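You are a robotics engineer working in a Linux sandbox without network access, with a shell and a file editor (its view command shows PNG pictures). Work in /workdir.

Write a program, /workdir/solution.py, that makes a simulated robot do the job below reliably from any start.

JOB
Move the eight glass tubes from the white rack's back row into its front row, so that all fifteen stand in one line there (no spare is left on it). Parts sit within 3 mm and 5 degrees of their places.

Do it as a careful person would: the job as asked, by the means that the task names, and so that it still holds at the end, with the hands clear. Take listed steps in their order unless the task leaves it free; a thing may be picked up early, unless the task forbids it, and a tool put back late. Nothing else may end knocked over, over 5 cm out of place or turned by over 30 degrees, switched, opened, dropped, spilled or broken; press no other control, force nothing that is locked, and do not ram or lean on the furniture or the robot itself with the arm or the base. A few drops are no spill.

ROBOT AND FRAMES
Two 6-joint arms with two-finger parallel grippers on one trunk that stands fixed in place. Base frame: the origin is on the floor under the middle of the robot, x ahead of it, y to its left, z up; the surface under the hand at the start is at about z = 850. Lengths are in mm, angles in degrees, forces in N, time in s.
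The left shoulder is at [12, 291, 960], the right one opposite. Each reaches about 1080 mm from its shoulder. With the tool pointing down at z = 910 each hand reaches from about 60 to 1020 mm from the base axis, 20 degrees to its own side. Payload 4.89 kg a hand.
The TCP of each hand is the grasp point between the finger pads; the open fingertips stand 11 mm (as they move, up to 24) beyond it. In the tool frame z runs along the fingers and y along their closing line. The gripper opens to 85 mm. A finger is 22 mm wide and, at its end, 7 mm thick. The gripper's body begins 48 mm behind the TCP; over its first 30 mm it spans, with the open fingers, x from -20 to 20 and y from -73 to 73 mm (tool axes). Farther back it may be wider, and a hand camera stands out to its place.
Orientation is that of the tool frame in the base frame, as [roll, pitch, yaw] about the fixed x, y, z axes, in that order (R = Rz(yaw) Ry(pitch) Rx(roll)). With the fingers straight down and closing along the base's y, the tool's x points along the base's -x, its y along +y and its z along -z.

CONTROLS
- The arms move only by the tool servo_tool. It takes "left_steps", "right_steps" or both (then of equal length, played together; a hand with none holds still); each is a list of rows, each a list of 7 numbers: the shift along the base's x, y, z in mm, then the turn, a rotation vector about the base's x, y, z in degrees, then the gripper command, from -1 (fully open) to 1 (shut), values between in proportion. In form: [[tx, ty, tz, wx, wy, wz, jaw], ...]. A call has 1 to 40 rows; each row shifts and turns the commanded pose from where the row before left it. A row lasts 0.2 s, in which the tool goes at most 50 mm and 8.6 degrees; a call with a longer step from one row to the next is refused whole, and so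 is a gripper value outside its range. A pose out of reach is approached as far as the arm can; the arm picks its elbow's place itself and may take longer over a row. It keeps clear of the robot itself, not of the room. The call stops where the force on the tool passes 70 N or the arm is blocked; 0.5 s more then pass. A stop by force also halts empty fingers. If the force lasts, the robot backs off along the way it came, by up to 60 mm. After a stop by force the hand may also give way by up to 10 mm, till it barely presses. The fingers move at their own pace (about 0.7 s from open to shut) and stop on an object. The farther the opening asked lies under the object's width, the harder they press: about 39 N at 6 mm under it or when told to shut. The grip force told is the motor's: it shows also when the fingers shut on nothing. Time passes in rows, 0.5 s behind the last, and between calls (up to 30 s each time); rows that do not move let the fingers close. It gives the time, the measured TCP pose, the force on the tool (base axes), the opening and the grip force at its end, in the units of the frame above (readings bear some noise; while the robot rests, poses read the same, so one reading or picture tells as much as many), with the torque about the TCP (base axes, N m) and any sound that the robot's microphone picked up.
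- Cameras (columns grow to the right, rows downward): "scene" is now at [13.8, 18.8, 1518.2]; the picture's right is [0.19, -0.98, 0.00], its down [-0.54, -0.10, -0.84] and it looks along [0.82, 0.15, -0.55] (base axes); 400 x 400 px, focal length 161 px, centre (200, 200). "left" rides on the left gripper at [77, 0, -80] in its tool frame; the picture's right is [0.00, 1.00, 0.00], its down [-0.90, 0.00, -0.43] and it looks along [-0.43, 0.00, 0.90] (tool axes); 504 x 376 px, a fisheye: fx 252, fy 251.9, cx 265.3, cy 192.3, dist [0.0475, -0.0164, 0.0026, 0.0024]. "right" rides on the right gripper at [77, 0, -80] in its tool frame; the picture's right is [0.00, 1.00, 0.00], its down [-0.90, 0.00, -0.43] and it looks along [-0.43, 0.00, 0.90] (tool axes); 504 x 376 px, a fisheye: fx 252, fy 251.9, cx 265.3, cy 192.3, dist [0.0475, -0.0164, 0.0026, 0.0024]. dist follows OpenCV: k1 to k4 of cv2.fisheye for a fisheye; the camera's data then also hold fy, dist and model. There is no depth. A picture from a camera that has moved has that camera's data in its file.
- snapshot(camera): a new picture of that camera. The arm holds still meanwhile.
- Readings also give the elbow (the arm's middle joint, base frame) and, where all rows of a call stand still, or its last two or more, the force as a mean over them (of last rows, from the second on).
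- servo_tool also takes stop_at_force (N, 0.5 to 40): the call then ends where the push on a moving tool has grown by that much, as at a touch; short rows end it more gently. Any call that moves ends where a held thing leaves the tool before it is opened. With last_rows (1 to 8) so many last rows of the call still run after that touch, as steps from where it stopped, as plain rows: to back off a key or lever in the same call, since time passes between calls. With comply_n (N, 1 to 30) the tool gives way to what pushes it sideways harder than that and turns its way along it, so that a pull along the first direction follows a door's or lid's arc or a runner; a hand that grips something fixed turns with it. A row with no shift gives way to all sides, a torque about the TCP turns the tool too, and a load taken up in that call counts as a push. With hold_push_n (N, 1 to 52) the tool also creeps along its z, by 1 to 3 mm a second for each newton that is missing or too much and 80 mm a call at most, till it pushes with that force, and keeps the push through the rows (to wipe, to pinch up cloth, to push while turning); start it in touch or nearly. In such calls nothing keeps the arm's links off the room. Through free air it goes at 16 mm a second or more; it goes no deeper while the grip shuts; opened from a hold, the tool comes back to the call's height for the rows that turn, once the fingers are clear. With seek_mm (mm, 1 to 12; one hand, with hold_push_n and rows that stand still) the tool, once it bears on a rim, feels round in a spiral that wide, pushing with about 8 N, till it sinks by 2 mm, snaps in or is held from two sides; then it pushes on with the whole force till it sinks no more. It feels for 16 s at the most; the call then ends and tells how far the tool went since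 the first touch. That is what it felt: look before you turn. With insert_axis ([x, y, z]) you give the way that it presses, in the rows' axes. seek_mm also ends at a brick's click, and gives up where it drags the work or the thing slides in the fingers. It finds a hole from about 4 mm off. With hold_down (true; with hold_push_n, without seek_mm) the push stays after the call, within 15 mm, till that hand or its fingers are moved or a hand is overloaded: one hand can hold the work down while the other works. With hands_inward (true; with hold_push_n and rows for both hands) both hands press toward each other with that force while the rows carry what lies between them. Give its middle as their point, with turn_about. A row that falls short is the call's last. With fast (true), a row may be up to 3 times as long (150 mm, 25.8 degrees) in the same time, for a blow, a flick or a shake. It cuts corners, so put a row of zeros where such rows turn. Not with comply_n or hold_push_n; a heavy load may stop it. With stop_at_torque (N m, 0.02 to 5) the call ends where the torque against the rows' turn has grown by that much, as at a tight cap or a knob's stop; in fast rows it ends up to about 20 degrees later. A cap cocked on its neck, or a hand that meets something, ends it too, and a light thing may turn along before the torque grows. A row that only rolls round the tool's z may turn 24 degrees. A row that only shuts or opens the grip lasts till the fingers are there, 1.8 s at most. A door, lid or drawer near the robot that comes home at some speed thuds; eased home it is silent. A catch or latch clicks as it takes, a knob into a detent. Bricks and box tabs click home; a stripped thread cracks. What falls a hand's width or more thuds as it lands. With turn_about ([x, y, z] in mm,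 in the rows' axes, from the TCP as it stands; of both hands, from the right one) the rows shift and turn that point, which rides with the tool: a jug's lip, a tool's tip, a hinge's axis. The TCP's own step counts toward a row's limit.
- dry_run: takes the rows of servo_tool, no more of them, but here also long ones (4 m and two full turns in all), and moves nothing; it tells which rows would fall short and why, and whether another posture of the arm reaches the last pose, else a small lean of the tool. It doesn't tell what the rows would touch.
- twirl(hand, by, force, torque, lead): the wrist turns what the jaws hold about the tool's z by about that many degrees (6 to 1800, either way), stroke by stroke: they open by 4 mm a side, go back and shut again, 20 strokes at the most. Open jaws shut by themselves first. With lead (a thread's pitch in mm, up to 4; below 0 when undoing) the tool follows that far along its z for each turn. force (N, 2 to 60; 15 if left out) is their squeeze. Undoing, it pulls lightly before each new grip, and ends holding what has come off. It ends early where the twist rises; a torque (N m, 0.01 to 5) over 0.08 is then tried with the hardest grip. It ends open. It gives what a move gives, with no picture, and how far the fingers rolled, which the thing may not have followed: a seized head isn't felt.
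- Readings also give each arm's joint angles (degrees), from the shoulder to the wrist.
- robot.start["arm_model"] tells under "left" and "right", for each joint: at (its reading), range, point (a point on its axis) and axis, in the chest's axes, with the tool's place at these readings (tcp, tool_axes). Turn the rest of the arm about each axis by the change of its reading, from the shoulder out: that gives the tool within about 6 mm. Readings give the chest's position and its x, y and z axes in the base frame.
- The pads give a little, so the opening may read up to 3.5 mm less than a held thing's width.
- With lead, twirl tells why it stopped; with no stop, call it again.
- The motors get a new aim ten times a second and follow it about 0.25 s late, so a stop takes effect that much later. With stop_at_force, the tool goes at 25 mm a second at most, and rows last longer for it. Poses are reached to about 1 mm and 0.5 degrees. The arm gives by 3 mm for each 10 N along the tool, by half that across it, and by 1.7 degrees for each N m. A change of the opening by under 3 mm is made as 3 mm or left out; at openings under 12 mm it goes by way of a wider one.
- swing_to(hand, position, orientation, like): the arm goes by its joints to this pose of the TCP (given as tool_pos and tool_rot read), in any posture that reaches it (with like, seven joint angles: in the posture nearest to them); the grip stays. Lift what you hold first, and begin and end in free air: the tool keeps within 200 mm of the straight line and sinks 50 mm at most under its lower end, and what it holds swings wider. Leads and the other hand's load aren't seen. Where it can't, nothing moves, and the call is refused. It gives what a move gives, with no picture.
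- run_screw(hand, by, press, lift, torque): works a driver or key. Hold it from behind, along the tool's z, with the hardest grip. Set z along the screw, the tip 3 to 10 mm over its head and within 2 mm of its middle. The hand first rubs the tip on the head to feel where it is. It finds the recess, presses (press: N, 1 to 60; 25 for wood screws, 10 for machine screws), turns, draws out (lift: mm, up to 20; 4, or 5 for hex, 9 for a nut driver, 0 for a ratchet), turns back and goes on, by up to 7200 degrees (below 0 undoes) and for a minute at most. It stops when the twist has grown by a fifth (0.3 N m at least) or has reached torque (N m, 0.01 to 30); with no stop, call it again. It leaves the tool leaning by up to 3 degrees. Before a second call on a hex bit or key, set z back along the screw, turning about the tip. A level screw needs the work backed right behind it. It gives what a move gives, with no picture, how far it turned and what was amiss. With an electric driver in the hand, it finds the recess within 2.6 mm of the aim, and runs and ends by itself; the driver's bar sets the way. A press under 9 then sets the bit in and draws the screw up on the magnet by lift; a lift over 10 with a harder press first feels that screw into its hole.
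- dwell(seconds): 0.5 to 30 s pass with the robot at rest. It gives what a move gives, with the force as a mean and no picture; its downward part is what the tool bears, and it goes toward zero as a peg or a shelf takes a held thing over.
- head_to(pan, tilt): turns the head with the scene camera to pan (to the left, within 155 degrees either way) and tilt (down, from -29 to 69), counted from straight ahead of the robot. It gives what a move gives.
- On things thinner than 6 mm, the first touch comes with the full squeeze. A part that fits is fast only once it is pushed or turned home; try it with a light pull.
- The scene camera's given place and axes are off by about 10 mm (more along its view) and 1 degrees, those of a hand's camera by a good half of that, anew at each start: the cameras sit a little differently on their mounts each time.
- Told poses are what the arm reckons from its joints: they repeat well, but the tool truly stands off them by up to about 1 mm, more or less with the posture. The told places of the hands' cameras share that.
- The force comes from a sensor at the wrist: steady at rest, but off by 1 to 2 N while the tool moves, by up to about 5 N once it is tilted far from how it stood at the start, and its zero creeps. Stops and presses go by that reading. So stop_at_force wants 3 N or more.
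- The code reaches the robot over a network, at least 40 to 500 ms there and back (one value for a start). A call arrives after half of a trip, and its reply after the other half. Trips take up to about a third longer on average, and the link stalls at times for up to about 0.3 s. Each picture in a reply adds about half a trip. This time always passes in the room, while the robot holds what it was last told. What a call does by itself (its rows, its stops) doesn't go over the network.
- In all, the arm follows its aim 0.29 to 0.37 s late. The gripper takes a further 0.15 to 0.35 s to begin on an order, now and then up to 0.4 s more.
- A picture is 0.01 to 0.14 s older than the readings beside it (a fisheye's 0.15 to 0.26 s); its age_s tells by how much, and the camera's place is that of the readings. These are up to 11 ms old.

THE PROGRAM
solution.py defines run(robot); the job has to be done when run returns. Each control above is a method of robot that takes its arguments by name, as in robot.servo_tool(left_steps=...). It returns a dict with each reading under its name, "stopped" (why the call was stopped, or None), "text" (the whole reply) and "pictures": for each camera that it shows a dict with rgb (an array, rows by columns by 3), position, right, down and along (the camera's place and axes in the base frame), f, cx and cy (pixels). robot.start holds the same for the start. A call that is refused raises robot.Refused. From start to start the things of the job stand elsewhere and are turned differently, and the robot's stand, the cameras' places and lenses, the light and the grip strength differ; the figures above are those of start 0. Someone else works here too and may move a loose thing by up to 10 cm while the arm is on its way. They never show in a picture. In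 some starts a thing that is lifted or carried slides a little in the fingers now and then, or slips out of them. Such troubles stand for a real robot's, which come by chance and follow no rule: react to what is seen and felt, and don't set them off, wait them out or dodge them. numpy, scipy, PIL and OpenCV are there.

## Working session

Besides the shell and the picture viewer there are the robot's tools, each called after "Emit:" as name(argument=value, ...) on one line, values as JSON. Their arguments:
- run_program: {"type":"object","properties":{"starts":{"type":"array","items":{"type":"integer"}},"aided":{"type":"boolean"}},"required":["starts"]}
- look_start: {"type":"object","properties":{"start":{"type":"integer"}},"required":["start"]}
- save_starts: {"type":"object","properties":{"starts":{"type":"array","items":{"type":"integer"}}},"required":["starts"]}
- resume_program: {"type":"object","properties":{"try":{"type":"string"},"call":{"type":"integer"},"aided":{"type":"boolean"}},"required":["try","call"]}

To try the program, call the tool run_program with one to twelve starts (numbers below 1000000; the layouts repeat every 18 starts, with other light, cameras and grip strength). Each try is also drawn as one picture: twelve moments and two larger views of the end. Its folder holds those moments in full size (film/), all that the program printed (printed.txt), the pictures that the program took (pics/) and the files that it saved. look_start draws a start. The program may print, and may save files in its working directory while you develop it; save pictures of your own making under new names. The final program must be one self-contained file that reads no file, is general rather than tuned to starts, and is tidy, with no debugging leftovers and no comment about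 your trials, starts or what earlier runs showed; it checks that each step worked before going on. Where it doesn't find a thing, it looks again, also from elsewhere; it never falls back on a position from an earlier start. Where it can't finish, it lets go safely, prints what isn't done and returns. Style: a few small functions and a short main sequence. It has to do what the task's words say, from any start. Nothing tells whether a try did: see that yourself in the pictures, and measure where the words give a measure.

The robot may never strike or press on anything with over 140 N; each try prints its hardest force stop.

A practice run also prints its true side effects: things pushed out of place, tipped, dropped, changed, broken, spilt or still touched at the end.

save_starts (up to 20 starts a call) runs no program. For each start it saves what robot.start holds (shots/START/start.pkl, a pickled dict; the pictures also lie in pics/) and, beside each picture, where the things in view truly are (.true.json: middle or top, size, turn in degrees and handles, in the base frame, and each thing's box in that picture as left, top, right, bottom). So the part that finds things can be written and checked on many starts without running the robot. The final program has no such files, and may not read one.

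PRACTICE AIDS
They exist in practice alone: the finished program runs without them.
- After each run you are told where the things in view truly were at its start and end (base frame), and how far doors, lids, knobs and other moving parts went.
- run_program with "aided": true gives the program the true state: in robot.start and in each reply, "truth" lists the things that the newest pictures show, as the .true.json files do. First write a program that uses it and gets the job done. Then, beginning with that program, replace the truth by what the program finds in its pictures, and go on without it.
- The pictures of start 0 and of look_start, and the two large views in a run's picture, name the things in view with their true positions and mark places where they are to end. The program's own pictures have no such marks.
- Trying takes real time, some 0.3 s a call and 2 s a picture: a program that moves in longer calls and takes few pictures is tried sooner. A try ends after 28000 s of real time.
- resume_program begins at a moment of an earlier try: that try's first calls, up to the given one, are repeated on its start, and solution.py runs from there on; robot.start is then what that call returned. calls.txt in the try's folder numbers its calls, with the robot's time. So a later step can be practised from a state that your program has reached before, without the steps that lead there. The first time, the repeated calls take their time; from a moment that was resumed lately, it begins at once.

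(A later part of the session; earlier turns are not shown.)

Emit:
run_program(starts=[31026,31027,31028,31029,31030,31031,47306,52817,68049,73561,84922,99710])

```text
start 31026: the program ran to its end; ended at 346 s after 192 calls; force stops 0; side effects: none; picture: runs/033_start31026/film.png
truly, at the start (base frame, mm): glass test tube middle [747.0, 56.0, 937.0], turned -90.0 degrees; glass test tube middle [747.0, 41.0, 937.0], turned -90.0 degrees; glass test tube middle [747.0, 26.0, 937.0], turned -90.0 degrees; glass test tube middle [747.0, 11.0, 937.0], turned -90.0 degrees; glass test tube middle [747.0, -4.0, 937.0], turned -90.0 degrees; glass test tube middle [747.0, -20.0, 937.0], turned -90.0 degrees; glass test tube middle [747.0, -35.0, 937.0], turned -90.0 degrees; glass test tube middle [747.0, -50.0, 937.0], turned -90.0 degrees; glass test tube middle [682.0, -65.0, 937.0], turned -90.0 degrees; glass test tube middle [682.0, -81.0, 937.0], turned -90.0 degrees; glass test tube middle [682.0, -96.0, 937.0], turned -90.0 degrees; glass test tube middle [682.0, -111.0, 937.0], turned -90.0 degrees; glass test tube middle [682.0, -126.0, 937.0], turned -90.0 degrees; glass test tube middle [682.0, -142.0, 937.0], turned -90.0 degrees; glass test tube middle [682.0, -156.0, 937.0], turned -90.0 degrees; glass test tube middle [722.0, 413.0, 905.0], turned -62.0 degrees
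truly, at the end (base frame, mm): glass test tube middle [681.0, -50.0, 937.0], turned -90.0 degrees; glass test tube middle [682.0, -34.0, 937.0], turned -90.0 degrees; glass test tube middle [682.0, -18.0, 937.0], turned -90.0 degrees; glass test tube middle [682.0, -3.0, 937.0], turned -90.0 degrees; glass test tube middle [681.0, 12.0, 937.0], turned -89.0 degrees; glass test tube middle [682.0, 27.0, 937.0], turned -90.0 degrees; glass test tube middle [681.0, 42.0, 937.0], turned -90.0 degrees; glass test tube middle [682.0, 58.0, 937.0], turned -89.0 degrees; glass test tube middle [682.0, -64.0, 937.0], turned -90.0 degrees; glass test tube middle [682.0, -79.0, 937.0], turned -90.0 degrees; glass test tube middle [682.0, -94.0, 937.0], turned -90.0 degrees; glass test tube middle [682.0, -110.0, 937.0], turned -90.0 degrees; glass test tube middle [682.0, -125.0, 937.0], turned -90.0 degrees; glass test tube middle [683.0, -141.0, 937.0], turned -90.0 degrees; glass test tube middle [683.0, -155.0, 937.0], turned -90.0 degrees; glass test tube middle [722.0, 413.0, 905.0], turned -62.0 degrees
Done: all fifteen tubes stand in the front row.

start 31027: the program ran to its end; ended at 341 s after 182 calls; force stops 0; side effects: none; picture: runs/033_start31027/film.png
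truly, at the start (base frame, mm): glass test tube middle [747.0, 106.0, 937.0], turned -90.0 degrees; glass test tube middle [747.0, 91.0, 937.0], turned -90.0 degrees; glass test tube middle [747.0, 76.0, 937.0], turned -90.0 degrees; glass test tube middle [747.0, 61.0, 937.0], turned -90.0 degrees; glass test tube middle [747.0, 46.0, 937.0], turned -90.0 degrees; glass test tube middle [747.0, 30.0, 937.0], turned -90.0 degrees; glass test tube middle [747.0, 15.0, 937.0], turned -90.0 degrees; glass test tube middle [747.0, 0.0, 937.0], turned -90.0 degrees; glass test tube middle [682.0, -15.0, 937.0], turned -90.0 degrees; glass test tube middle [682.0, -31.0, 937.0], turned -90.0 degrees; glass test tube middle [682.0, -46.0, 937.0], turned -90.0 degrees; glass test tube middle [682.0, -61.0, 937.0], turned -90.0 degrees; glass test tube middle [682.0, -76.0, 937.0], turned -90.0 degrees; glass test tube middle [682.0, -106.0, 937.0], turned -90.0 degrees; glass test tube middle [712.0, 539.0, 905.0], turned -80.0 degrees; glass test tube middle [721.0, 488.0, 905.0], turned -80.0 degrees
truly, at the end (base frame, mm): glass test tube middle [680.0, 0.0, 937.0], turned -90.0 degrees; glass test tube middle [681.0, 15.0, 937.0], turned -90.0 degrees; glass test tube middle [680.0, 30.0, 937.0], turned -89.0 degrees; glass test tube middle [681.0, 45.0, 937.0], turned -90.0 degrees; glass test tube middle [680.0, 61.0, 937.0], turned -89.0 degrees; glass test tube middle [679.0, 76.0, 937.0], turned -89.0 degrees; glass test tube middle [679.0, 91.0, 937.0], turned -90.0 degrees; glass test tube middle [680.0, 106.0, 937.0], turned -89.0 degrees; glass test tube middle [682.0, -15.0, 937.0], turned -90.0 degrees; glass test tube middle [682.0, -30.0, 937.0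], turned -90.0 degrees; glass test tube middle [682.0, -46.0, 937.0], turned -90.0 degrees; glass test tube middle [682.0, -61.0, 937.0], turned -90.0 degrees; glass test tube middle [682.0, -76.0, 937.0], turned -90.0 degrees; glass test tube middle [682.0, -91.0, 937.0], turned -90.0 degrees; glass test tube middle [682.0, -106.0, 937.0], turned -90.0 degrees; glass test tube middle [712.0, 539.0, 905.0], turned -80.0 degrees
Done: all fifteen tubes stand in the front row.

start 31028: the program ran to its end; ended at 360 s after 186 calls; force stops 0; side effects: none; picture: runs/033_start31028/film.png
truly, at the start (base frame, mm): glass test tube middle [747.0, 106.0, 937.0], turned -90.0 degrees; glass test tube middle [747.0, 91.0, 937.0], turned -90.0 degrees; glass test tube middle [747.0, 76.0, 937.0], turned -90.0 degrees; glass test tube middle [747.0, 61.0, 937.0], turned -90.0 degrees; glass test tube middle [682.0, -15.0, 937.0], turned -90.0 degrees; glass test tube middle [682.0, -31.0, 937.0], turned -90.0 degrees; glass test tube middle [682.0, -46.0, 937.0], turned -90.0 degrees; glass test tube middle [682.0, -61.0, 937.0], turned -90.0 degrees; glass test tube middle [682.0, -76.0, 937.0], turned -90.0 degrees; glass test tube middle [682.0, -92.0, 937.0], turned -90.0 degrees; glass test tube middle [682.0, -106.0, 937.0], turned -90.0 degrees; glass test tube middle [754.0, 446.0, 905.0], turned -88.0 degrees; glass test tube middle [756.0, 393.0, 905.0], turned -88.0 degrees; white test tube rack middle [714.0, 9.0, 908.0], turned -90.0 degrees; tube stopper middle [730.0, 420.0, 957.0], turned -88.0 degrees; blank tube middle [732.0, 341.0, 905.0], turned -88.0 degrees
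truly, at the end (base frame, mm): glass test tube middle [680.0, 0.0, 937.0], turned -89.0 degrees; glass test tube middle [681.0, 15.0, 937.0], turned -89.0 degrees; glass test tube middle [681.0, 30.0, 937.0], turned -88.0 degrees; glass test tube middle [681.0, 45.0, 937.0], turned -89.0 degrees; glass test tube middle [681.0, 61.0, 937.0], turned -89.0 degrees; glass test tube middle [679.0, 76.0, 937.0], turned -88.0 degrees; glass test tube middle [679.0, 91.0, 937.0], turned -89.0 degrees; glass test tube middle [679.0, 106.0, 937.0], turned -89.0 degrees; glass test tube middle [681.0, -15.0, 937.0], turned -90.0 degrees; glass test tube middle [682.0, -30.0, 937.0], turned -90.0 degrees; glass test tube middle [682.0, -46.0, 937.0], turned -90.0 degrees; glass test tube middle [682.0, -61.0, 937.0], turned -90.0 degrees; glass test tube middle [682.0, -76.0, 937.0], turned -90.0 degrees; glass test tube middle [682.0, -91.0, 937.0], turned -90.0 degrees; glass test tube middle [682.0, -107.0, 937.0], turned -90.0 degrees; glass test tube middle [754.0, 446.0, 905.0], turned -88.0 degrees
Done: all fifteen tubes stand in the front row.

start 31029: the program ran to its end; ended at 306 s after 180 calls; force stops 0; side effects: none; picture: runs/033_start31029/film.png
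truly, at the start (base frame, mm): glass test tube middle [847.0, 57.0, 937.0], turned -90.0 degrees; glass test tube middle [847.0, 41.0, 937.0], turned -90.0 degrees; glass test tube middle [847.0, 26.0, 937.0], turned -90.0 degrees; glass test tube middle [847.0, 11.0, 937.0], turned -90.0 degrees; glass test tube middle [847.0, -4.0, 937.0], turned -90.0 degrees; glass test tube middle [847.0, -20.0, 937.0], turned -90.0 degrees; glass test tube middle [847.0, -35.0, 937.0], turned -90.0 degrees; glass test tube middle [847.0, -50.0, 937.0], turned -90.0 degrees; glass test tube middle [782.0, -111.0, 937.0], turned -90.0 degrees; glass test tube middle [782.0, -126.0, 937.0], turned -90.0 degrees; glass test tube middle [782.0, -141.0, 937.0], turned -90.0 degrees; glass test tube middle [783.0, -156.0, 937.0], turned -90.0 degrees; glass test tube middle [802.0, 460.0, 905.0], turned -94.0 degrees; glass test tube middle [798.0, 408.0, 905.0], turned -94.0 degrees
truly, at the end (base frame, mm): glass test tube middle [781.0, -49.0, 937.0], turned -89.0 degrees; glass test tube middle [781.0, -34.0, 937.0], turned -90.0 degrees; glass test tube middle [781.0, -19.0, 937.0], turned -90.0 degrees; glass test tube middle [781.0, -4.0, 937.0], turned -90.0 degrees; glass test tube middle [780.0, 12.0, 937.0], turned -89.0 degrees; glass test tube middle [781.0, 27.0, 937.0], turned -90.0 degrees; glass test tube middle [781.0, 42.0, 937.0], turned -90.0 degrees; glass test tube middle [780.0, 57.0, 937.0], turned -90.0 degrees; glass test tube middle [782.0, -64.0, 937.0], turned -90.0 degrees; glass test tube middle [782.0, -80.0, 937.0], turned -90.0 degrees; glass test tube middle [782.0, -95.0, 937.0], turned -90.0 degrees; glass test tube middle [782.0, -110.0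, 937.0], turned -90.0 degrees; glass test tube middle [783.0, -125.0, 937.0], turned -90.0 degrees; glass test tube middle [783.0, -141.0, 937.0], turned -90.0 degrees; glass test tube middle [783.0, -156.0, 937.0], turned -90.0 degrees; glass test tube middle [802.0, 460.0, 905.0], turned -94.0 degrees
Done: all fifteen tubes stand in the front row.

start 31030: the program ran to its end; ended at 330 s after 180 calls; force stops 0; side effects: none; picture: runs/033_start31030/film.png
truly, at the start (base frame, mm): glass test tube middle [797.0, 106.0, 937.0], turned -90.0 degrees; glass test tube middle [797.0, 91.0, 937.0], turned -90.0 degrees; glass test tube middle [797.0, 76.0, 937.0], turned -90.0 degrees; glass test tube middle [797.0, 61.0, 937.0], turned -90.0 degrees; glass test tube middle [797.0, 46.0, 937.0], turned -90.0 degrees; glass test tube middle [797.0, 30.0, 937.0], turned -90.0 degrees; glass test tube middle [797.0, 15.0, 937.0], turned -90.0 degrees; glass test tube middle [797.0, 0.0, 937.0], turned -90.0 degrees; glass test tube middle [732.0, -15.0, 937.0], turned -90.0 degrees; glass test tube middle [732.0, -31.0, 937.0], turned -90.0 degrees; glass test tube middle [732.0, -46.0, 937.0], turned -90.0 degrees; glass test tube middle [732.0, -61.0, 937.0], turned -90.0 degrees; glass test tube middle [732.0, -76.0, 937.0], turned -90.0 degrees; glass test tube middle [732.0, -92.0, 937.0], turned -90.0 degrees; glass test tube middle [732.0, -106.0, 937.0], turned -90.0 degrees; glass test tube middle [783.0, 484.0, 905.0], turned -98.0 degrees
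truly, at the end (base frame, mm): glass test tube middle [731.0, 0.0, 937.0], turned -90.0 degrees; glass test tube middle [730.0, 15.0, 937.0], turned -90.0 degrees; glass test tube middle [732.0, 30.0, 937.0], turned -90.0 degrees; glass test tube middle [731.0, 46.0, 937.0], turned -89.0 degrees; glass test tube middle [730.0, 61.0, 937.0], turned -90.0 degrees; glass test tube middle [731.0, 76.0, 937.0], turned -90.0 degrees; glass test tube middle [731.0, 91.0, 937.0], turned -89.0 degrees; glass test tube middle [731.0, 106.0, 937.0], turned -90.0 degrees; glass test tube middle [732.0, -15.0, 937.0], turned -90.0 degrees; glass test tube middle [732.0, -30.0, 937.0], turned -90.0 degrees; glass test tube middle [732.0, -46.0, 937.0], turned -90.0 degrees; glass test tube middle [732.0, -61.0, 937.0], turned -90.0 degrees; glass test tube middle [732.0, -76.0, 937.0], turned -90.0 degrees; glass test tube middle [732.0, -91.0, 937.0], turned -90.0 degrees; glass test tube middle [733.0, -106.0, 937.0], turned -90.0 degrees; glass test tube middle [783.0, 484.0, 905.0], turned -98.0 degrees
Done: all fifteen tubes stand in the front row.

start 31031: the program ran to its end; ended at 329 s after 190 calls; force stops 0; side effects: none; picture: runs/033_start31031/film.png
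truly, at the start (base frame, mm): glass test tube middle [747.0, 7.0, 937.0], turned -90.0 degrees; glass test tube middle [747.0, -9.0, 937.0], turned -90.0 degrees; glass test tube middle [747.0, -24.0, 937.0], turned -90.0 degrees; glass test tube middle [747.0, -39.0, 937.0], turned -90.0 degrees; glass test tube middle [747.0, -54.0, 937.0], turned -90.0 degrees; glass test tube middle [747.0, -70.0, 937.0], turned -90.0 degrees; glass test tube middle [747.0, -85.0, 937.0], turned -90.0 degrees; glass test tube middle [682.0, -161.0, 937.0], turned -90.0 degrees; glass test tube middle [682.0, -176.0, 937.0], turned -90.0 degrees; glass test tube middle [682.0, -191.0, 937.0], turned -90.0 degrees; glass test tube middle [683.0, -206.0, 937.0], turned -90.0 degrees; glass test tube middle [698.0, 320.0, 905.0], turned -82.0 degrees; glass test tube middle [705.0, 269.0, 905.0], turned -82.0 degrees; tube stopper middle [676.0, 292.0, 957.0], turned -82.0 degrees; blank tube middle [687.0, 214.0, 905.0], turned -82.0 degrees; tube stopper middle [673.0, 318.0, 957.0], turned -82.0 degrees
truly, at the end (base frame, mm): glass test tube middle [682.0, -100.0, 937.0], turned -90.0 degrees; glass test tube middle [682.0, -85.0, 937.0], turned -90.0 degrees; glass test tube middle [682.0, -69.0, 937.0], turned -90.0 degrees; glass test tube middle [681.0, -54.0, 937.0], turned -90.0 degrees; glass test tube middle [681.0, -39.0, 937.0], turned -90.0 degrees; glass test tube middle [681.0, -24.0, 937.0], turned -90.0 degrees; glass test tube middle [681.0, -10.0, 937.0], turned -90.0 degrees; glass test tube middle [682.0, 6.0, 937.0], turned -90.0 degrees; glass test tube middle [682.0, -115.0, 937.0], turned -90.0 degrees; glass test tube middle [682.0, -130.0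, 937.0], turned -90.0 degrees; glass test tube middle [682.0, -145.0, 937.0], turned -90.0 degrees; glass test tube middle [682.0, -161.0, 937.0], turned -90.0 degrees; glass test tube middle [682.0, -176.0, 937.0], turned -90.0 degrees; glass test tube middle [683.0, -191.0, 937.0], turned -90.0 degrees; glass test tube middle [683.0, -206.0, 937.0], turned -90.0 degrees; glass test tube middle [698.0, 320.0, 905.0], turned -82.0 degrees
Done: all fifteen tubes stand in the front row.

start 47306: the program ran to its end; ended at 326 s after 190 calls; force stops 0; side effects: none; picture: runs/033_start47306/film.png
truly, at the start (base frame, mm): glass test tube middle [847.0, 6.0, 937.0], turned -90.0 degrees; glass test tube middle [847.0, -9.0, 937.0], turned -90.0 degrees; glass test tube middle [847.0, -24.0, 937.0], turned -90.0 degrees; glass test tube middle [847.0, -39.0, 937.0], turned -90.0 degrees; glass test tube middle [847.0, -54.0, 937.0], turned -90.0 degrees; glass test tube middle [847.0, -70.0, 937.0], turned -90.0 degrees; glass test tube middle [847.0, -85.0, 937.0], turned -90.0 degrees; glass test tube middle [782.0, -115.0, 937.0], turned -90.0 degrees; glass test tube middle [782.0, -131.0, 937.0], turned -90.0 degrees; glass test tube middle [782.0, -146.0, 937.0], turned -90.0 degrees; glass test tube middle [782.0, -161.0, 937.0], turned -90.0 degrees; glass test tube middle [782.0, -176.0, 937.0], turned -90.0 degrees; glass test tube middle [782.0, -192.0, 937.0], turned -90.0 degrees; glass test tube middle [782.0, -206.0, 937.0], turned -90.0 degrees; glass test tube middle [823.0, 415.0, 905.0], turned -64.0 degrees; glass test tube middle [846.0, 368.0, 905.0], turned -64.0 degrees
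truly, at the end (base frame, mm): glass test tube middle [780.0, -99.0, 937.0], turned -90.0 degrees; glass test tube middle [780.0, -83.0, 937.0], turned -90.0 degrees; glass test tube middle [781.0, -68.0, 937.0], turned -90.0 degrees; glass test tube middle [780.0, -53.0, 937.0], turned -89.0 degrees; glass test tube middle [782.0, -38.0, 937.0], turned -90.0 degrees; glass test tube middle [780.0, -23.0, 937.0], turned -90.0 degrees; glass test tube middle [781.0, -7.0, 937.0], turned -90.0 degrees; glass test tube middle [780.0, 8.0, 937.0], turned -90.0 degrees; glass test tube middle [782.0, -114.0, 937.0], turned -90.0 degrees; glass test tube middle [782.0, -129.0, 937.0], turned -90.0 degrees; glass test tube middle [782.0, -144.0, 937.0], turned -90.0 degrees; glass test tube middle [782.0, -159.0, 937.0], turned -90.0 degrees; glass test tube middle [782.0, -175.0, 937.0], turned -90.0 degrees; glass test tube middle [781.0, -190.0, 937.0], turned -90.0 degrees; glass test tube middle [782.0, -206.0, 937.0], turned -90.0 degrees; glass test tube middle [823.0, 415.0, 905.0], turned -64.0 degrees
Done: all fifteen tubes stand in the front row.

start 52817: the program ran to its end; ended at 302 s after 182 calls; force stops 0; side effects: none; picture: runs/033_start52817/film.png
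truly, at the start (base frame, mm): glass test tube middle [847.0, 106.0, 937.0], turned -90.0 degrees; glass test tube middle [847.0, 91.0, 937.0], turned -90.0 degrees; glass test tube middle [847.0, 76.0, 937.0], turned -90.0 degrees; glass test tube middle [847.0, 61.0, 937.0], turned -90.0 degrees; glass test tube middle [847.0, 46.0, 937.0], turned -90.0 degrees; glass test tube middle [847.0, 30.0, 937.0], turned -90.0 degrees; glass test tube middle [847.0, 15.0, 937.0], turned -90.0 degrees; glass test tube middle [847.0, 0.0, 937.0], turned -90.0 degrees; glass test tube middle [782.0, -92.0, 937.0], turned -90.0 degrees; glass test tube middle [782.0, -106.0, 937.0], turned -90.0 degrees; glass test tube middle [885.0, 418.0, 905.0], turned -99.0 degrees; glass test tube middle [877.0, 366.0, 905.0], turned -99.0 degrees; white test tube rack middle [814.0, 9.0, 908.0], turned -90.0 degrees
truly, at the end (base frame, mm): glass test tube middle [781.0, 0.0, 937.0], turned -90.0 degrees; glass test tube middle [782.0, 15.0, 937.0], turned -90.0 degrees; glass test tube middle [782.0, 30.0, 937.0], turned -90.0 degrees; glass test tube middle [781.0, 46.0, 937.0], turned -90.0 degrees; glass test tube middle [782.0, 61.0, 937.0], turned -90.0 degrees; glass test tube middle [782.0, 76.0, 937.0], turned -90.0 degrees; glass test tube middle [781.0, 91.0, 937.0], turned -90.0 degrees; glass test tube middle [781.0, 107.0, 937.0], turned -90.0 degrees; glass test tube middle [782.0, -15.0, 937.0], turned -90.0 degrees; glass test tube middle [782.0, -30.0, 937.0], turned -90.0 degrees; glass test tube middle [782.0, -45.0, 937.0], turned -90.0 degrees; glass test tube middle [782.0, -61.0, 937.0], turned -90.0 degrees; glass test tube middle [782.0, -76.0, 937.0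], turned -90.0 degrees; glass test tube middle [783.0, -91.0, 937.0], turned -90.0 degrees; glass test tube middle [783.0, -106.0, 937.0], turned -90.0 degrees; glass test tube middle [885.0, 418.0, 905.0], turned -99.0 degrees
Done: all fifteen tubes stand in the front row.

start 68049: the program ran to its end; ended at 388 s after 190 calls; force stops 0; side effects: none; picture: runs/033_start68049/film.png
truly, at the start (base frame, mm): glass test tube middle [847.0, 207.0, 937.0], turned -90.0 degrees; glass test tube middle [847.0, 191.0, 937.0], turned -90.0 degrees; glass test tube middle [847.0, 176.0, 937.0], turned -90.0 degrees; glass test tube middle [847.0, 161.0, 937.0], turned -90.0 degrees; glass test tube middle [847.0, 146.0, 937.0], turned -90.0 degrees; glass test tube middle [847.0, 130.0, 937.0], turned -90.0 degrees; glass test tube middle [847.0, 115.0, 937.0], turned -90.0 degrees; glass test tube middle [847.0, 100.0, 937.0], turned -90.0 degrees; glass test tube middle [782.0, 85.0, 937.0], turned -90.0 degrees; glass test tube middle [782.0, 70.0, 937.0], turned -90.0 degrees; glass test tube middle [782.0, 55.0, 937.0], turned -90.0 degrees; glass test tube middle [782.0, 39.0, 937.0], turned -90.0 degrees; glass test tube middle [782.0, 24.0, 937.0], turned -90.0 degrees; glass test tube middle [782.0, 9.0, 937.0], turned -90.0 degrees; glass test tube middle [783.0, -6.0, 937.0], turned -90.0 degrees; glass test tube middle [877.0, 578.0, 905.0], turned -88.0 degrees
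truly, at the end (base frame, mm): glass test tube middle [780.0, 101.0, 937.0], turned -90.0 degrees; glass test tube middle [780.0, 116.0, 937.0], turned -90.0 degrees; glass test tube middle [781.0, 132.0, 937.0], turned -90.0 degrees; glass test tube middle [781.0, 147.0, 937.0], turned -90.0 degrees; glass test tube middle [781.0, 161.0, 937.0], turned -89.0 degrees; glass test tube middle [781.0, 177.0, 937.0], turned -89.0 degrees; glass test tube middle [781.0, 192.0, 937.0], turned -88.0 degrees; glass test tube middle [780.0, 208.0, 937.0], turned -89.0 degrees; glass test tube middle [782.0, 86.0, 937.0], turned -90.0 degrees; glass test tube middle [782.0, 71.0, 937.0], turned -90.0 degrees; glass test tube middle [782.0, 56.0, 937.0], turned -90.0 degrees; glass test tube middle [782.0, 40.0, 937.0], turned -90.0 degrees; glass test tube middle [782.0, 25.0, 937.0], turned -90.0 degrees; glass test tube middle [783.0, 10.0, 937.0], turned -90.0 degrees; glass test tube middle [783.0, -5.0, 937.0], turned -90.0 degrees; glass test tube middle [875.0, 630.0, 905.0], turned -88.0 degrees
Done: all fifteen tubes stand in the front row.

start 73561: the program ran to its end; ended at 357 s after 192 calls; force stops 0; side effects: none; picture: runs/033_start73561/film.png
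truly, at the start (base frame, mm): glass test tube middle [747.0, 106.0, 937.0], turned -90.0 degrees; glass test tube middle [747.0, 91.0, 937.0], turned -90.0 degrees; glass test tube middle [747.0, 76.0, 937.0], turned -90.0 degrees; glass test tube middle [747.0, 61.0, 937.0], turned -90.0 degrees; glass test tube middle [747.0, 46.0, 937.0], turned -90.0 degrees; glass test tube middle [747.0, 30.0, 937.0], turned -90.0 degrees; glass test tube middle [747.0, 15.0, 937.0], turned -90.0 degrees; glass test tube middle [747.0, 0.0, 937.0], turned -90.0 degrees; glass test tube middle [682.0, -15.0, 937.0], turned -90.0 degrees; glass test tube middle [682.0, -31.0, 937.0], turned -90.0 degrees; glass test tube middle [682.0, -46.0, 937.0], turned -90.0 degrees; glass test tube middle [682.0, -106.0, 937.0], turned -90.0 degrees; glass test tube middle [721.0, 488.0, 905.0], turned -80.0 degrees; white test tube rack middle [714.0, 9.0, 908.0], turned -90.0 degrees
truly, at the end (base frame, mm): glass test tube middle [680.0, 0.0, 937.0], turned -89.0 degrees; glass test tube middle [680.0, 15.0, 937.0], turned -90.0 degrees; glass test tube middle [680.0, 31.0, 937.0], turned -89.0 degrees; glass test tube middle [680.0, 46.0, 937.0], turned -90.0 degrees; glass test tube middle [681.0, 61.0, 937.0], turned -90.0 degrees; glass test tube middle [679.0, 76.0, 937.0], turned -88.0 degrees; glass test tube middle [680.0, 91.0, 937.0], turned -90.0 degrees; glass test tube middle [679.0, 107.0, 937.0], turned -89.0 degrees; glass test tube middle [682.0, -15.0, 937.0], turned -90.0 degrees; glass test tube middle [682.0, -30.0, 937.0], turned -90.0 degrees; glass test tube middle [682.0, -45.0, 937.0], turned -90.0 degrees; glass test tube middle [682.0, -61.0, 937.0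], turned -90.0 degrees; glass test tube middle [682.0, -76.0, 937.0], turned -90.0 degrees; glass test tube middle [682.0, -91.0, 937.0], turned -90.0 degrees; glass test tube middle [682.0, -107.0, 937.0], turned -90.0 degrees; glass test tube middle [712.0, 539.0, 905.0], turned -80.0 degrees
Done: all fifteen tubes stand in the front row.

start 84922: the program ran to its end; ended at 331 s after 186 calls; force stops 0; side effects: none; picture: runs/033_start84922/film.png
truly, at the start (base frame, mm): glass test tube middle [797.0, 106.0, 937.0], turned -90.0 degrees; glass test tube middle [797.0, 91.0, 937.0], turned -90.0 degrees; glass test tube middle [797.0, 76.0, 937.0], turned -90.0 degrees; glass test tube middle [797.0, 61.0, 937.0], turned -90.0 degrees; glass test tube middle [797.0, 46.0, 937.0], turned -90.0 degrees; glass test tube middle [797.0, 30.0, 937.0], turned -90.0 degrees; glass test tube middle [797.0, 15.0, 937.0], turned -90.0 degrees; glass test tube middle [797.0, 0.0, 937.0], turned -90.0 degrees; glass test tube middle [732.0, -15.0, 937.0], turned -90.0 degrees; glass test tube middle [732.0, -31.0, 937.0], turned -90.0 degrees; glass test tube middle [732.0, -46.0, 937.0], turned -90.0 degrees; glass test tube middle [732.0, -61.0, 937.0], turned -90.0 degrees; glass test tube middle [732.0, -76.0, 937.0], turned -90.0 degrees; glass test tube middle [732.0, -92.0, 937.0], turned -90.0 degrees; glass test tube middle [732.0, -106.0, 937.0], turned -90.0 degrees; glass test tube middle [783.0, 484.0, 905.0], turned -98.0 degrees
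truly, at the end (base frame, mm): glass test tube middle [731.0, 1.0, 937.0], turned -89.0 degrees; glass test tube middle [732.0, 17.0, 937.0], turned -90.0 degrees; glass test tube middle [732.0, 32.0, 937.0], turned -90.0 degrees; glass test tube middle [730.0, 47.0, 937.0], turned -90.0 degrees; glass test tube middle [732.0, 62.0, 937.0], turned -90.0 degrees; glass test tube middle [732.0, 77.0, 937.0], turned -90.0 degrees; glass test tube middle [731.0, 92.0, 937.0], turned -89.0 degrees; glass test tube middle [731.0, 108.0, 937.0], turned -89.0 degrees; glass test tube middle [732.0, -14.0, 937.0], turned -90.0 degrees; glass test tube middle [732.0, -29.0, 937.0], turned -90.0 degrees; glass test tube middle [732.0, -44.0, 937.0], turned -90.0 degrees; glass test tube middle [732.0, -59.0, 937.0], turned -90.0 degrees; glass test tube middle [732.0, -75.0, 937.0], turned -90.0 degrees; glass test tube middle [732.0, -90.0, 937.0], turned -90.0 degrees; glass test tube middle [732.0, -105.0, 937.0], turned -90.0 degrees; glass test tube middle [783.0, 484.0, 905.0], turned -98.0 degrees
Done: all fifteen tubes stand in the front row.

start 99710: the program ran to its end; ended at 342 s after 198 calls; force stops 0; side effects: none; picture: runs/033_start99710/film.png
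truly, at the start (base frame, mm): glass test tube middle [797.0, 107.0, 937.0], turned -90.0 degrees; glass test tube middle [797.0, 91.0, 937.0], turned -90.0 degrees; glass test tube middle [797.0, 76.0, 937.0], turned -90.0 degrees; glass test tube middle [797.0, 61.0, 937.0], turned -90.0 degrees; glass test tube middle [797.0, 46.0, 937.0], turned -90.0 degrees; glass test tube middle [797.0, 30.0, 937.0], turned -90.0 degrees; glass test tube middle [797.0, 15.0, 937.0], turned -90.0 degrees; glass test tube middle [797.0, 0.0, 937.0], turned -90.0 degrees; glass test tube middle [732.0, -15.0, 937.0], turned -90.0 degrees; glass test tube middle [732.0, -30.0, 937.0], turned -90.0 degrees; glass test tube middle [732.0, -45.0, 937.0], turned -90.0 degrees; glass test tube middle [732.0, -61.0, 937.0], turned -90.0 degrees; glass test tube middle [732.0, -76.0, 937.0], turned -90.0 degrees; glass test tube middle [732.0, -91.0, 937.0], turned -90.0 degrees; glass test tube middle [733.0, -106.0, 937.0], turned -90.0 degrees; glass test tube middle [751.0, 413.0, 905.0], turned -73.0 degrees
truly, at the end (base frame, mm): glass test tube middle [732.0, 0.0, 937.0], turned -90.0 degrees; glass test tube middle [731.0, 15.0, 937.0], turned -90.0 degrees; glass test tube middle [732.0, 30.0, 937.0], turned -90.0 degrees; glass test tube middle [730.0, 46.0, 937.0], turned -90.0 degrees; glass test tube middle [731.0, 61.0, 937.0], turned -90.0 degrees; glass test tube middle [730.0, 76.0, 937.0], turned -89.0 degrees; glass test tube middle [731.0, 91.0, 937.0], turned -90.0 degrees; glass test tube middle [730.0, 107.0, 937.0], turned -90.0 degrees; glass test tube middle [732.0, -15.0, 937.0], turned -90.0 degrees; glass test tube middle [732.0, -30.0, 937.0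], turned -90.0 degrees; glass test tube middle [732.0, -45.0, 937.0], turned -90.0 degrees; glass test tube middle [732.0, -60.0, 937.0], turned -90.0 degrees; glass test tube middle [732.0, -76.0, 937.0], turned -90.0 degrees; glass test tube middle [732.0, -91.0, 937.0], turned -90.0 degrees; glass test tube middle [732.0, -107.0, 937.0], turned -90.0 degrees; glass test tube middle [766.0, 363.0, 905.0], turned -73.0 degrees
Done: all fifteen tubes stand in the front row.
```

```bash
cd /workdir && md5sum solution.py dev/main.py runs/032_start31014/solution.py runs/033_start99710/solution.py; grep -nE "open\(|pickle|truth|import " solution.py; cat runs/03[23]_*/printed.txt | sort | uniq -c; (ls -d runs/03[23]_* | timeout 560 xargs -n4 -P3 python3 dev/measure.py | sed 's/ x \[.*//')
```

```text
0c359ecd7d45ab89305fb8fb81f6b5e8  solution.py
0c359ecd7d45ab89305fb8fb81f6b5e8  dev/main.py
0c359ecd7d45ab89305fb8fb81f6b5e8  runs/032_start31014/solution.py
0c359ecd7d45ab89305fb8fb81f6b5e8  runs/033_start99710/solution.py
2:import cv2
3:import numpy as np
4:from scipy.ndimage import map_coordinates
5:from scipy.optimize import least_squares
6:from scipy.spatial.transform import Rotation
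     24 Done: all fifteen tubes stand in the front row.
start31014 rack moved [-0.   0.  -0.1] rim off max moved 1.5, untouched 2.0
start31022 rack moved [0.  0.7 0.1] rim off max moved 2.0, untouched 2.0
start31018 rack moved [-0.1  0.8 -0.1] rim off max moved 2.2, untouched 2.1
start31015 rack moved [-0.2  0.7 -0.1] rim off max moved 2.0, untouched 2.2
start31023 rack moved [-0.1 -0.2 -0.1] rim off max moved 2.0, untouched 1.8
start31019 rack moved [-0.   0.5  0.1] rim off max moved 2.3, untouched 1.8
start31016 rack moved [-0.   0.5  0.2] rim off max moved 2.2, untouched 2.1
start31024 rack moved [-0.3  2.1 -0.1] rim off max moved 2.4, untouched 2.0
start31020 rack moved [-0.6  0.6  0.1] rim off max moved 2.3, untouched 1.8
start31017 rack moved [-0.   0.2  0.3] rim off max moved 2.2, untouched 1.8
start31025 rack moved [-0.2  0.8 -0. ] rim off max moved 2.2, untouched 1.8
start31021 rack moved [-0.4  0.2  0.1] rim off max moved 2.2, untouched 1.8
start31026 rack moved [-0.   1.4 -0.1] rim off max moved 2.4, untouched 1.8
start68049 rack moved [-0.2  1.3  0.4] rim off max moved 2.5, untouched 2.0
start31030 rack moved [-0.1  0.1 -0. ] rim off max moved 2.1, untouched 2.0
start31027 rack moved [-0.8  0.1  0.1] rim off max moved 2.7, untouched 2.0
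start73561 rack moved [-0.5  0.4  0.4] rim off max moved 2.4, untouched 2.0
start31031 rack moved [ 0.1 -0.4  0. ] rim off max moved 2.4, untouched 2.0
start31028 rack moved [-0.9  0.2  0.3] rim off max moved 2.5, untouched 1.8
start84922 rack moved [-0.2  1.4 -0.1] rim off max moved 2.0, untouched 2.0
start47306 rack moved [-0.4  1.5 -0.1] rim off max moved 2.0, untouched 1.8
start31029 rack moved [-0.1  0.7 -0. ] rim off max moved 2.2, untouched 1.8
start99710 rack moved [-0.2  0.3  0.2] rim off max moved 2.3, untouched 2.0
start52817 rack moved [ 0.   0.4 -0.1] rim off max moved 2.1, untouched 2.0
```

View /workdir/runs/033_start31028/film.png

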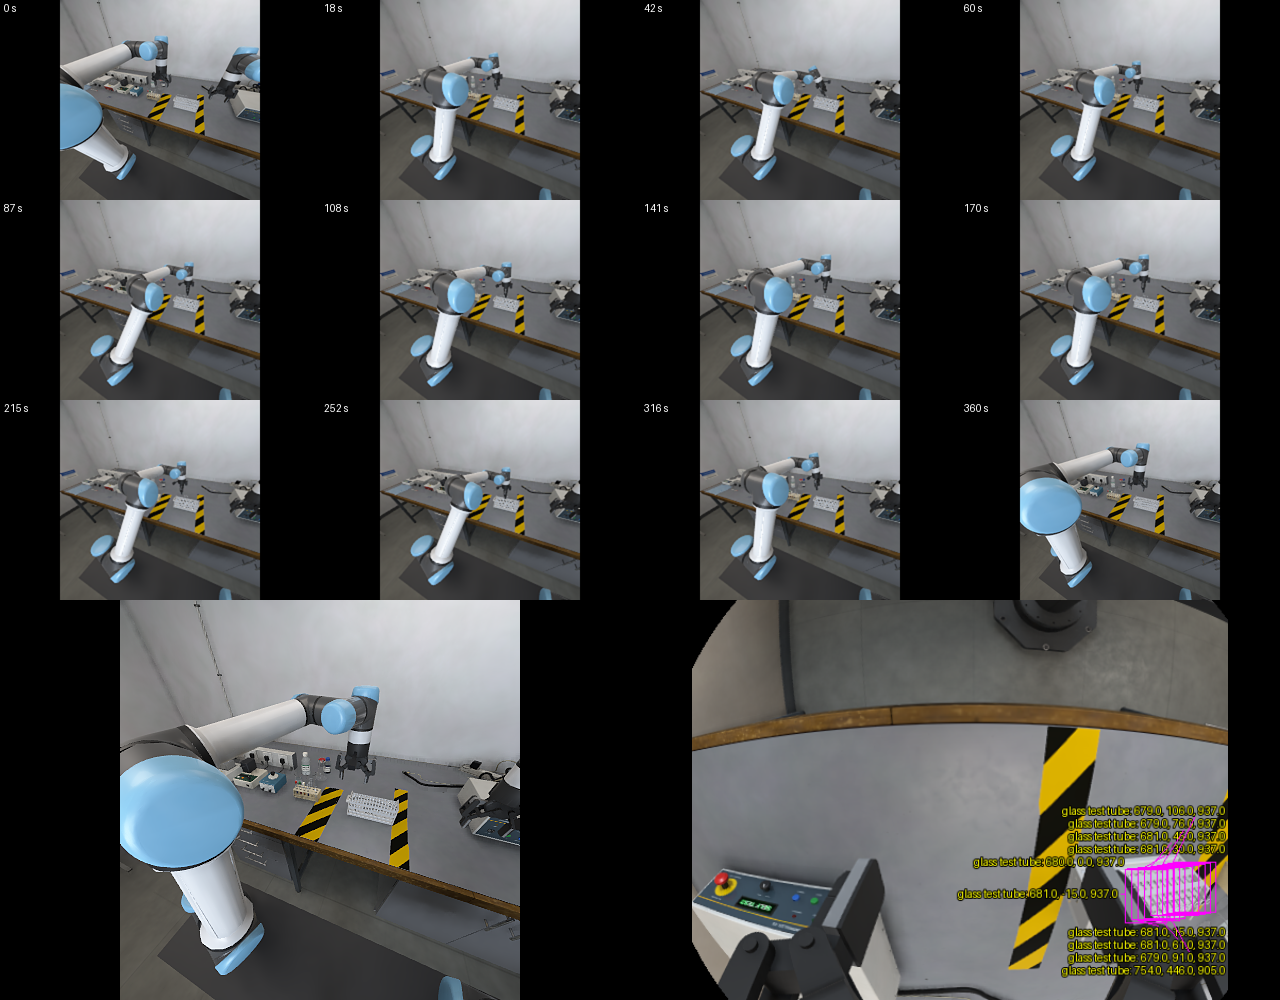

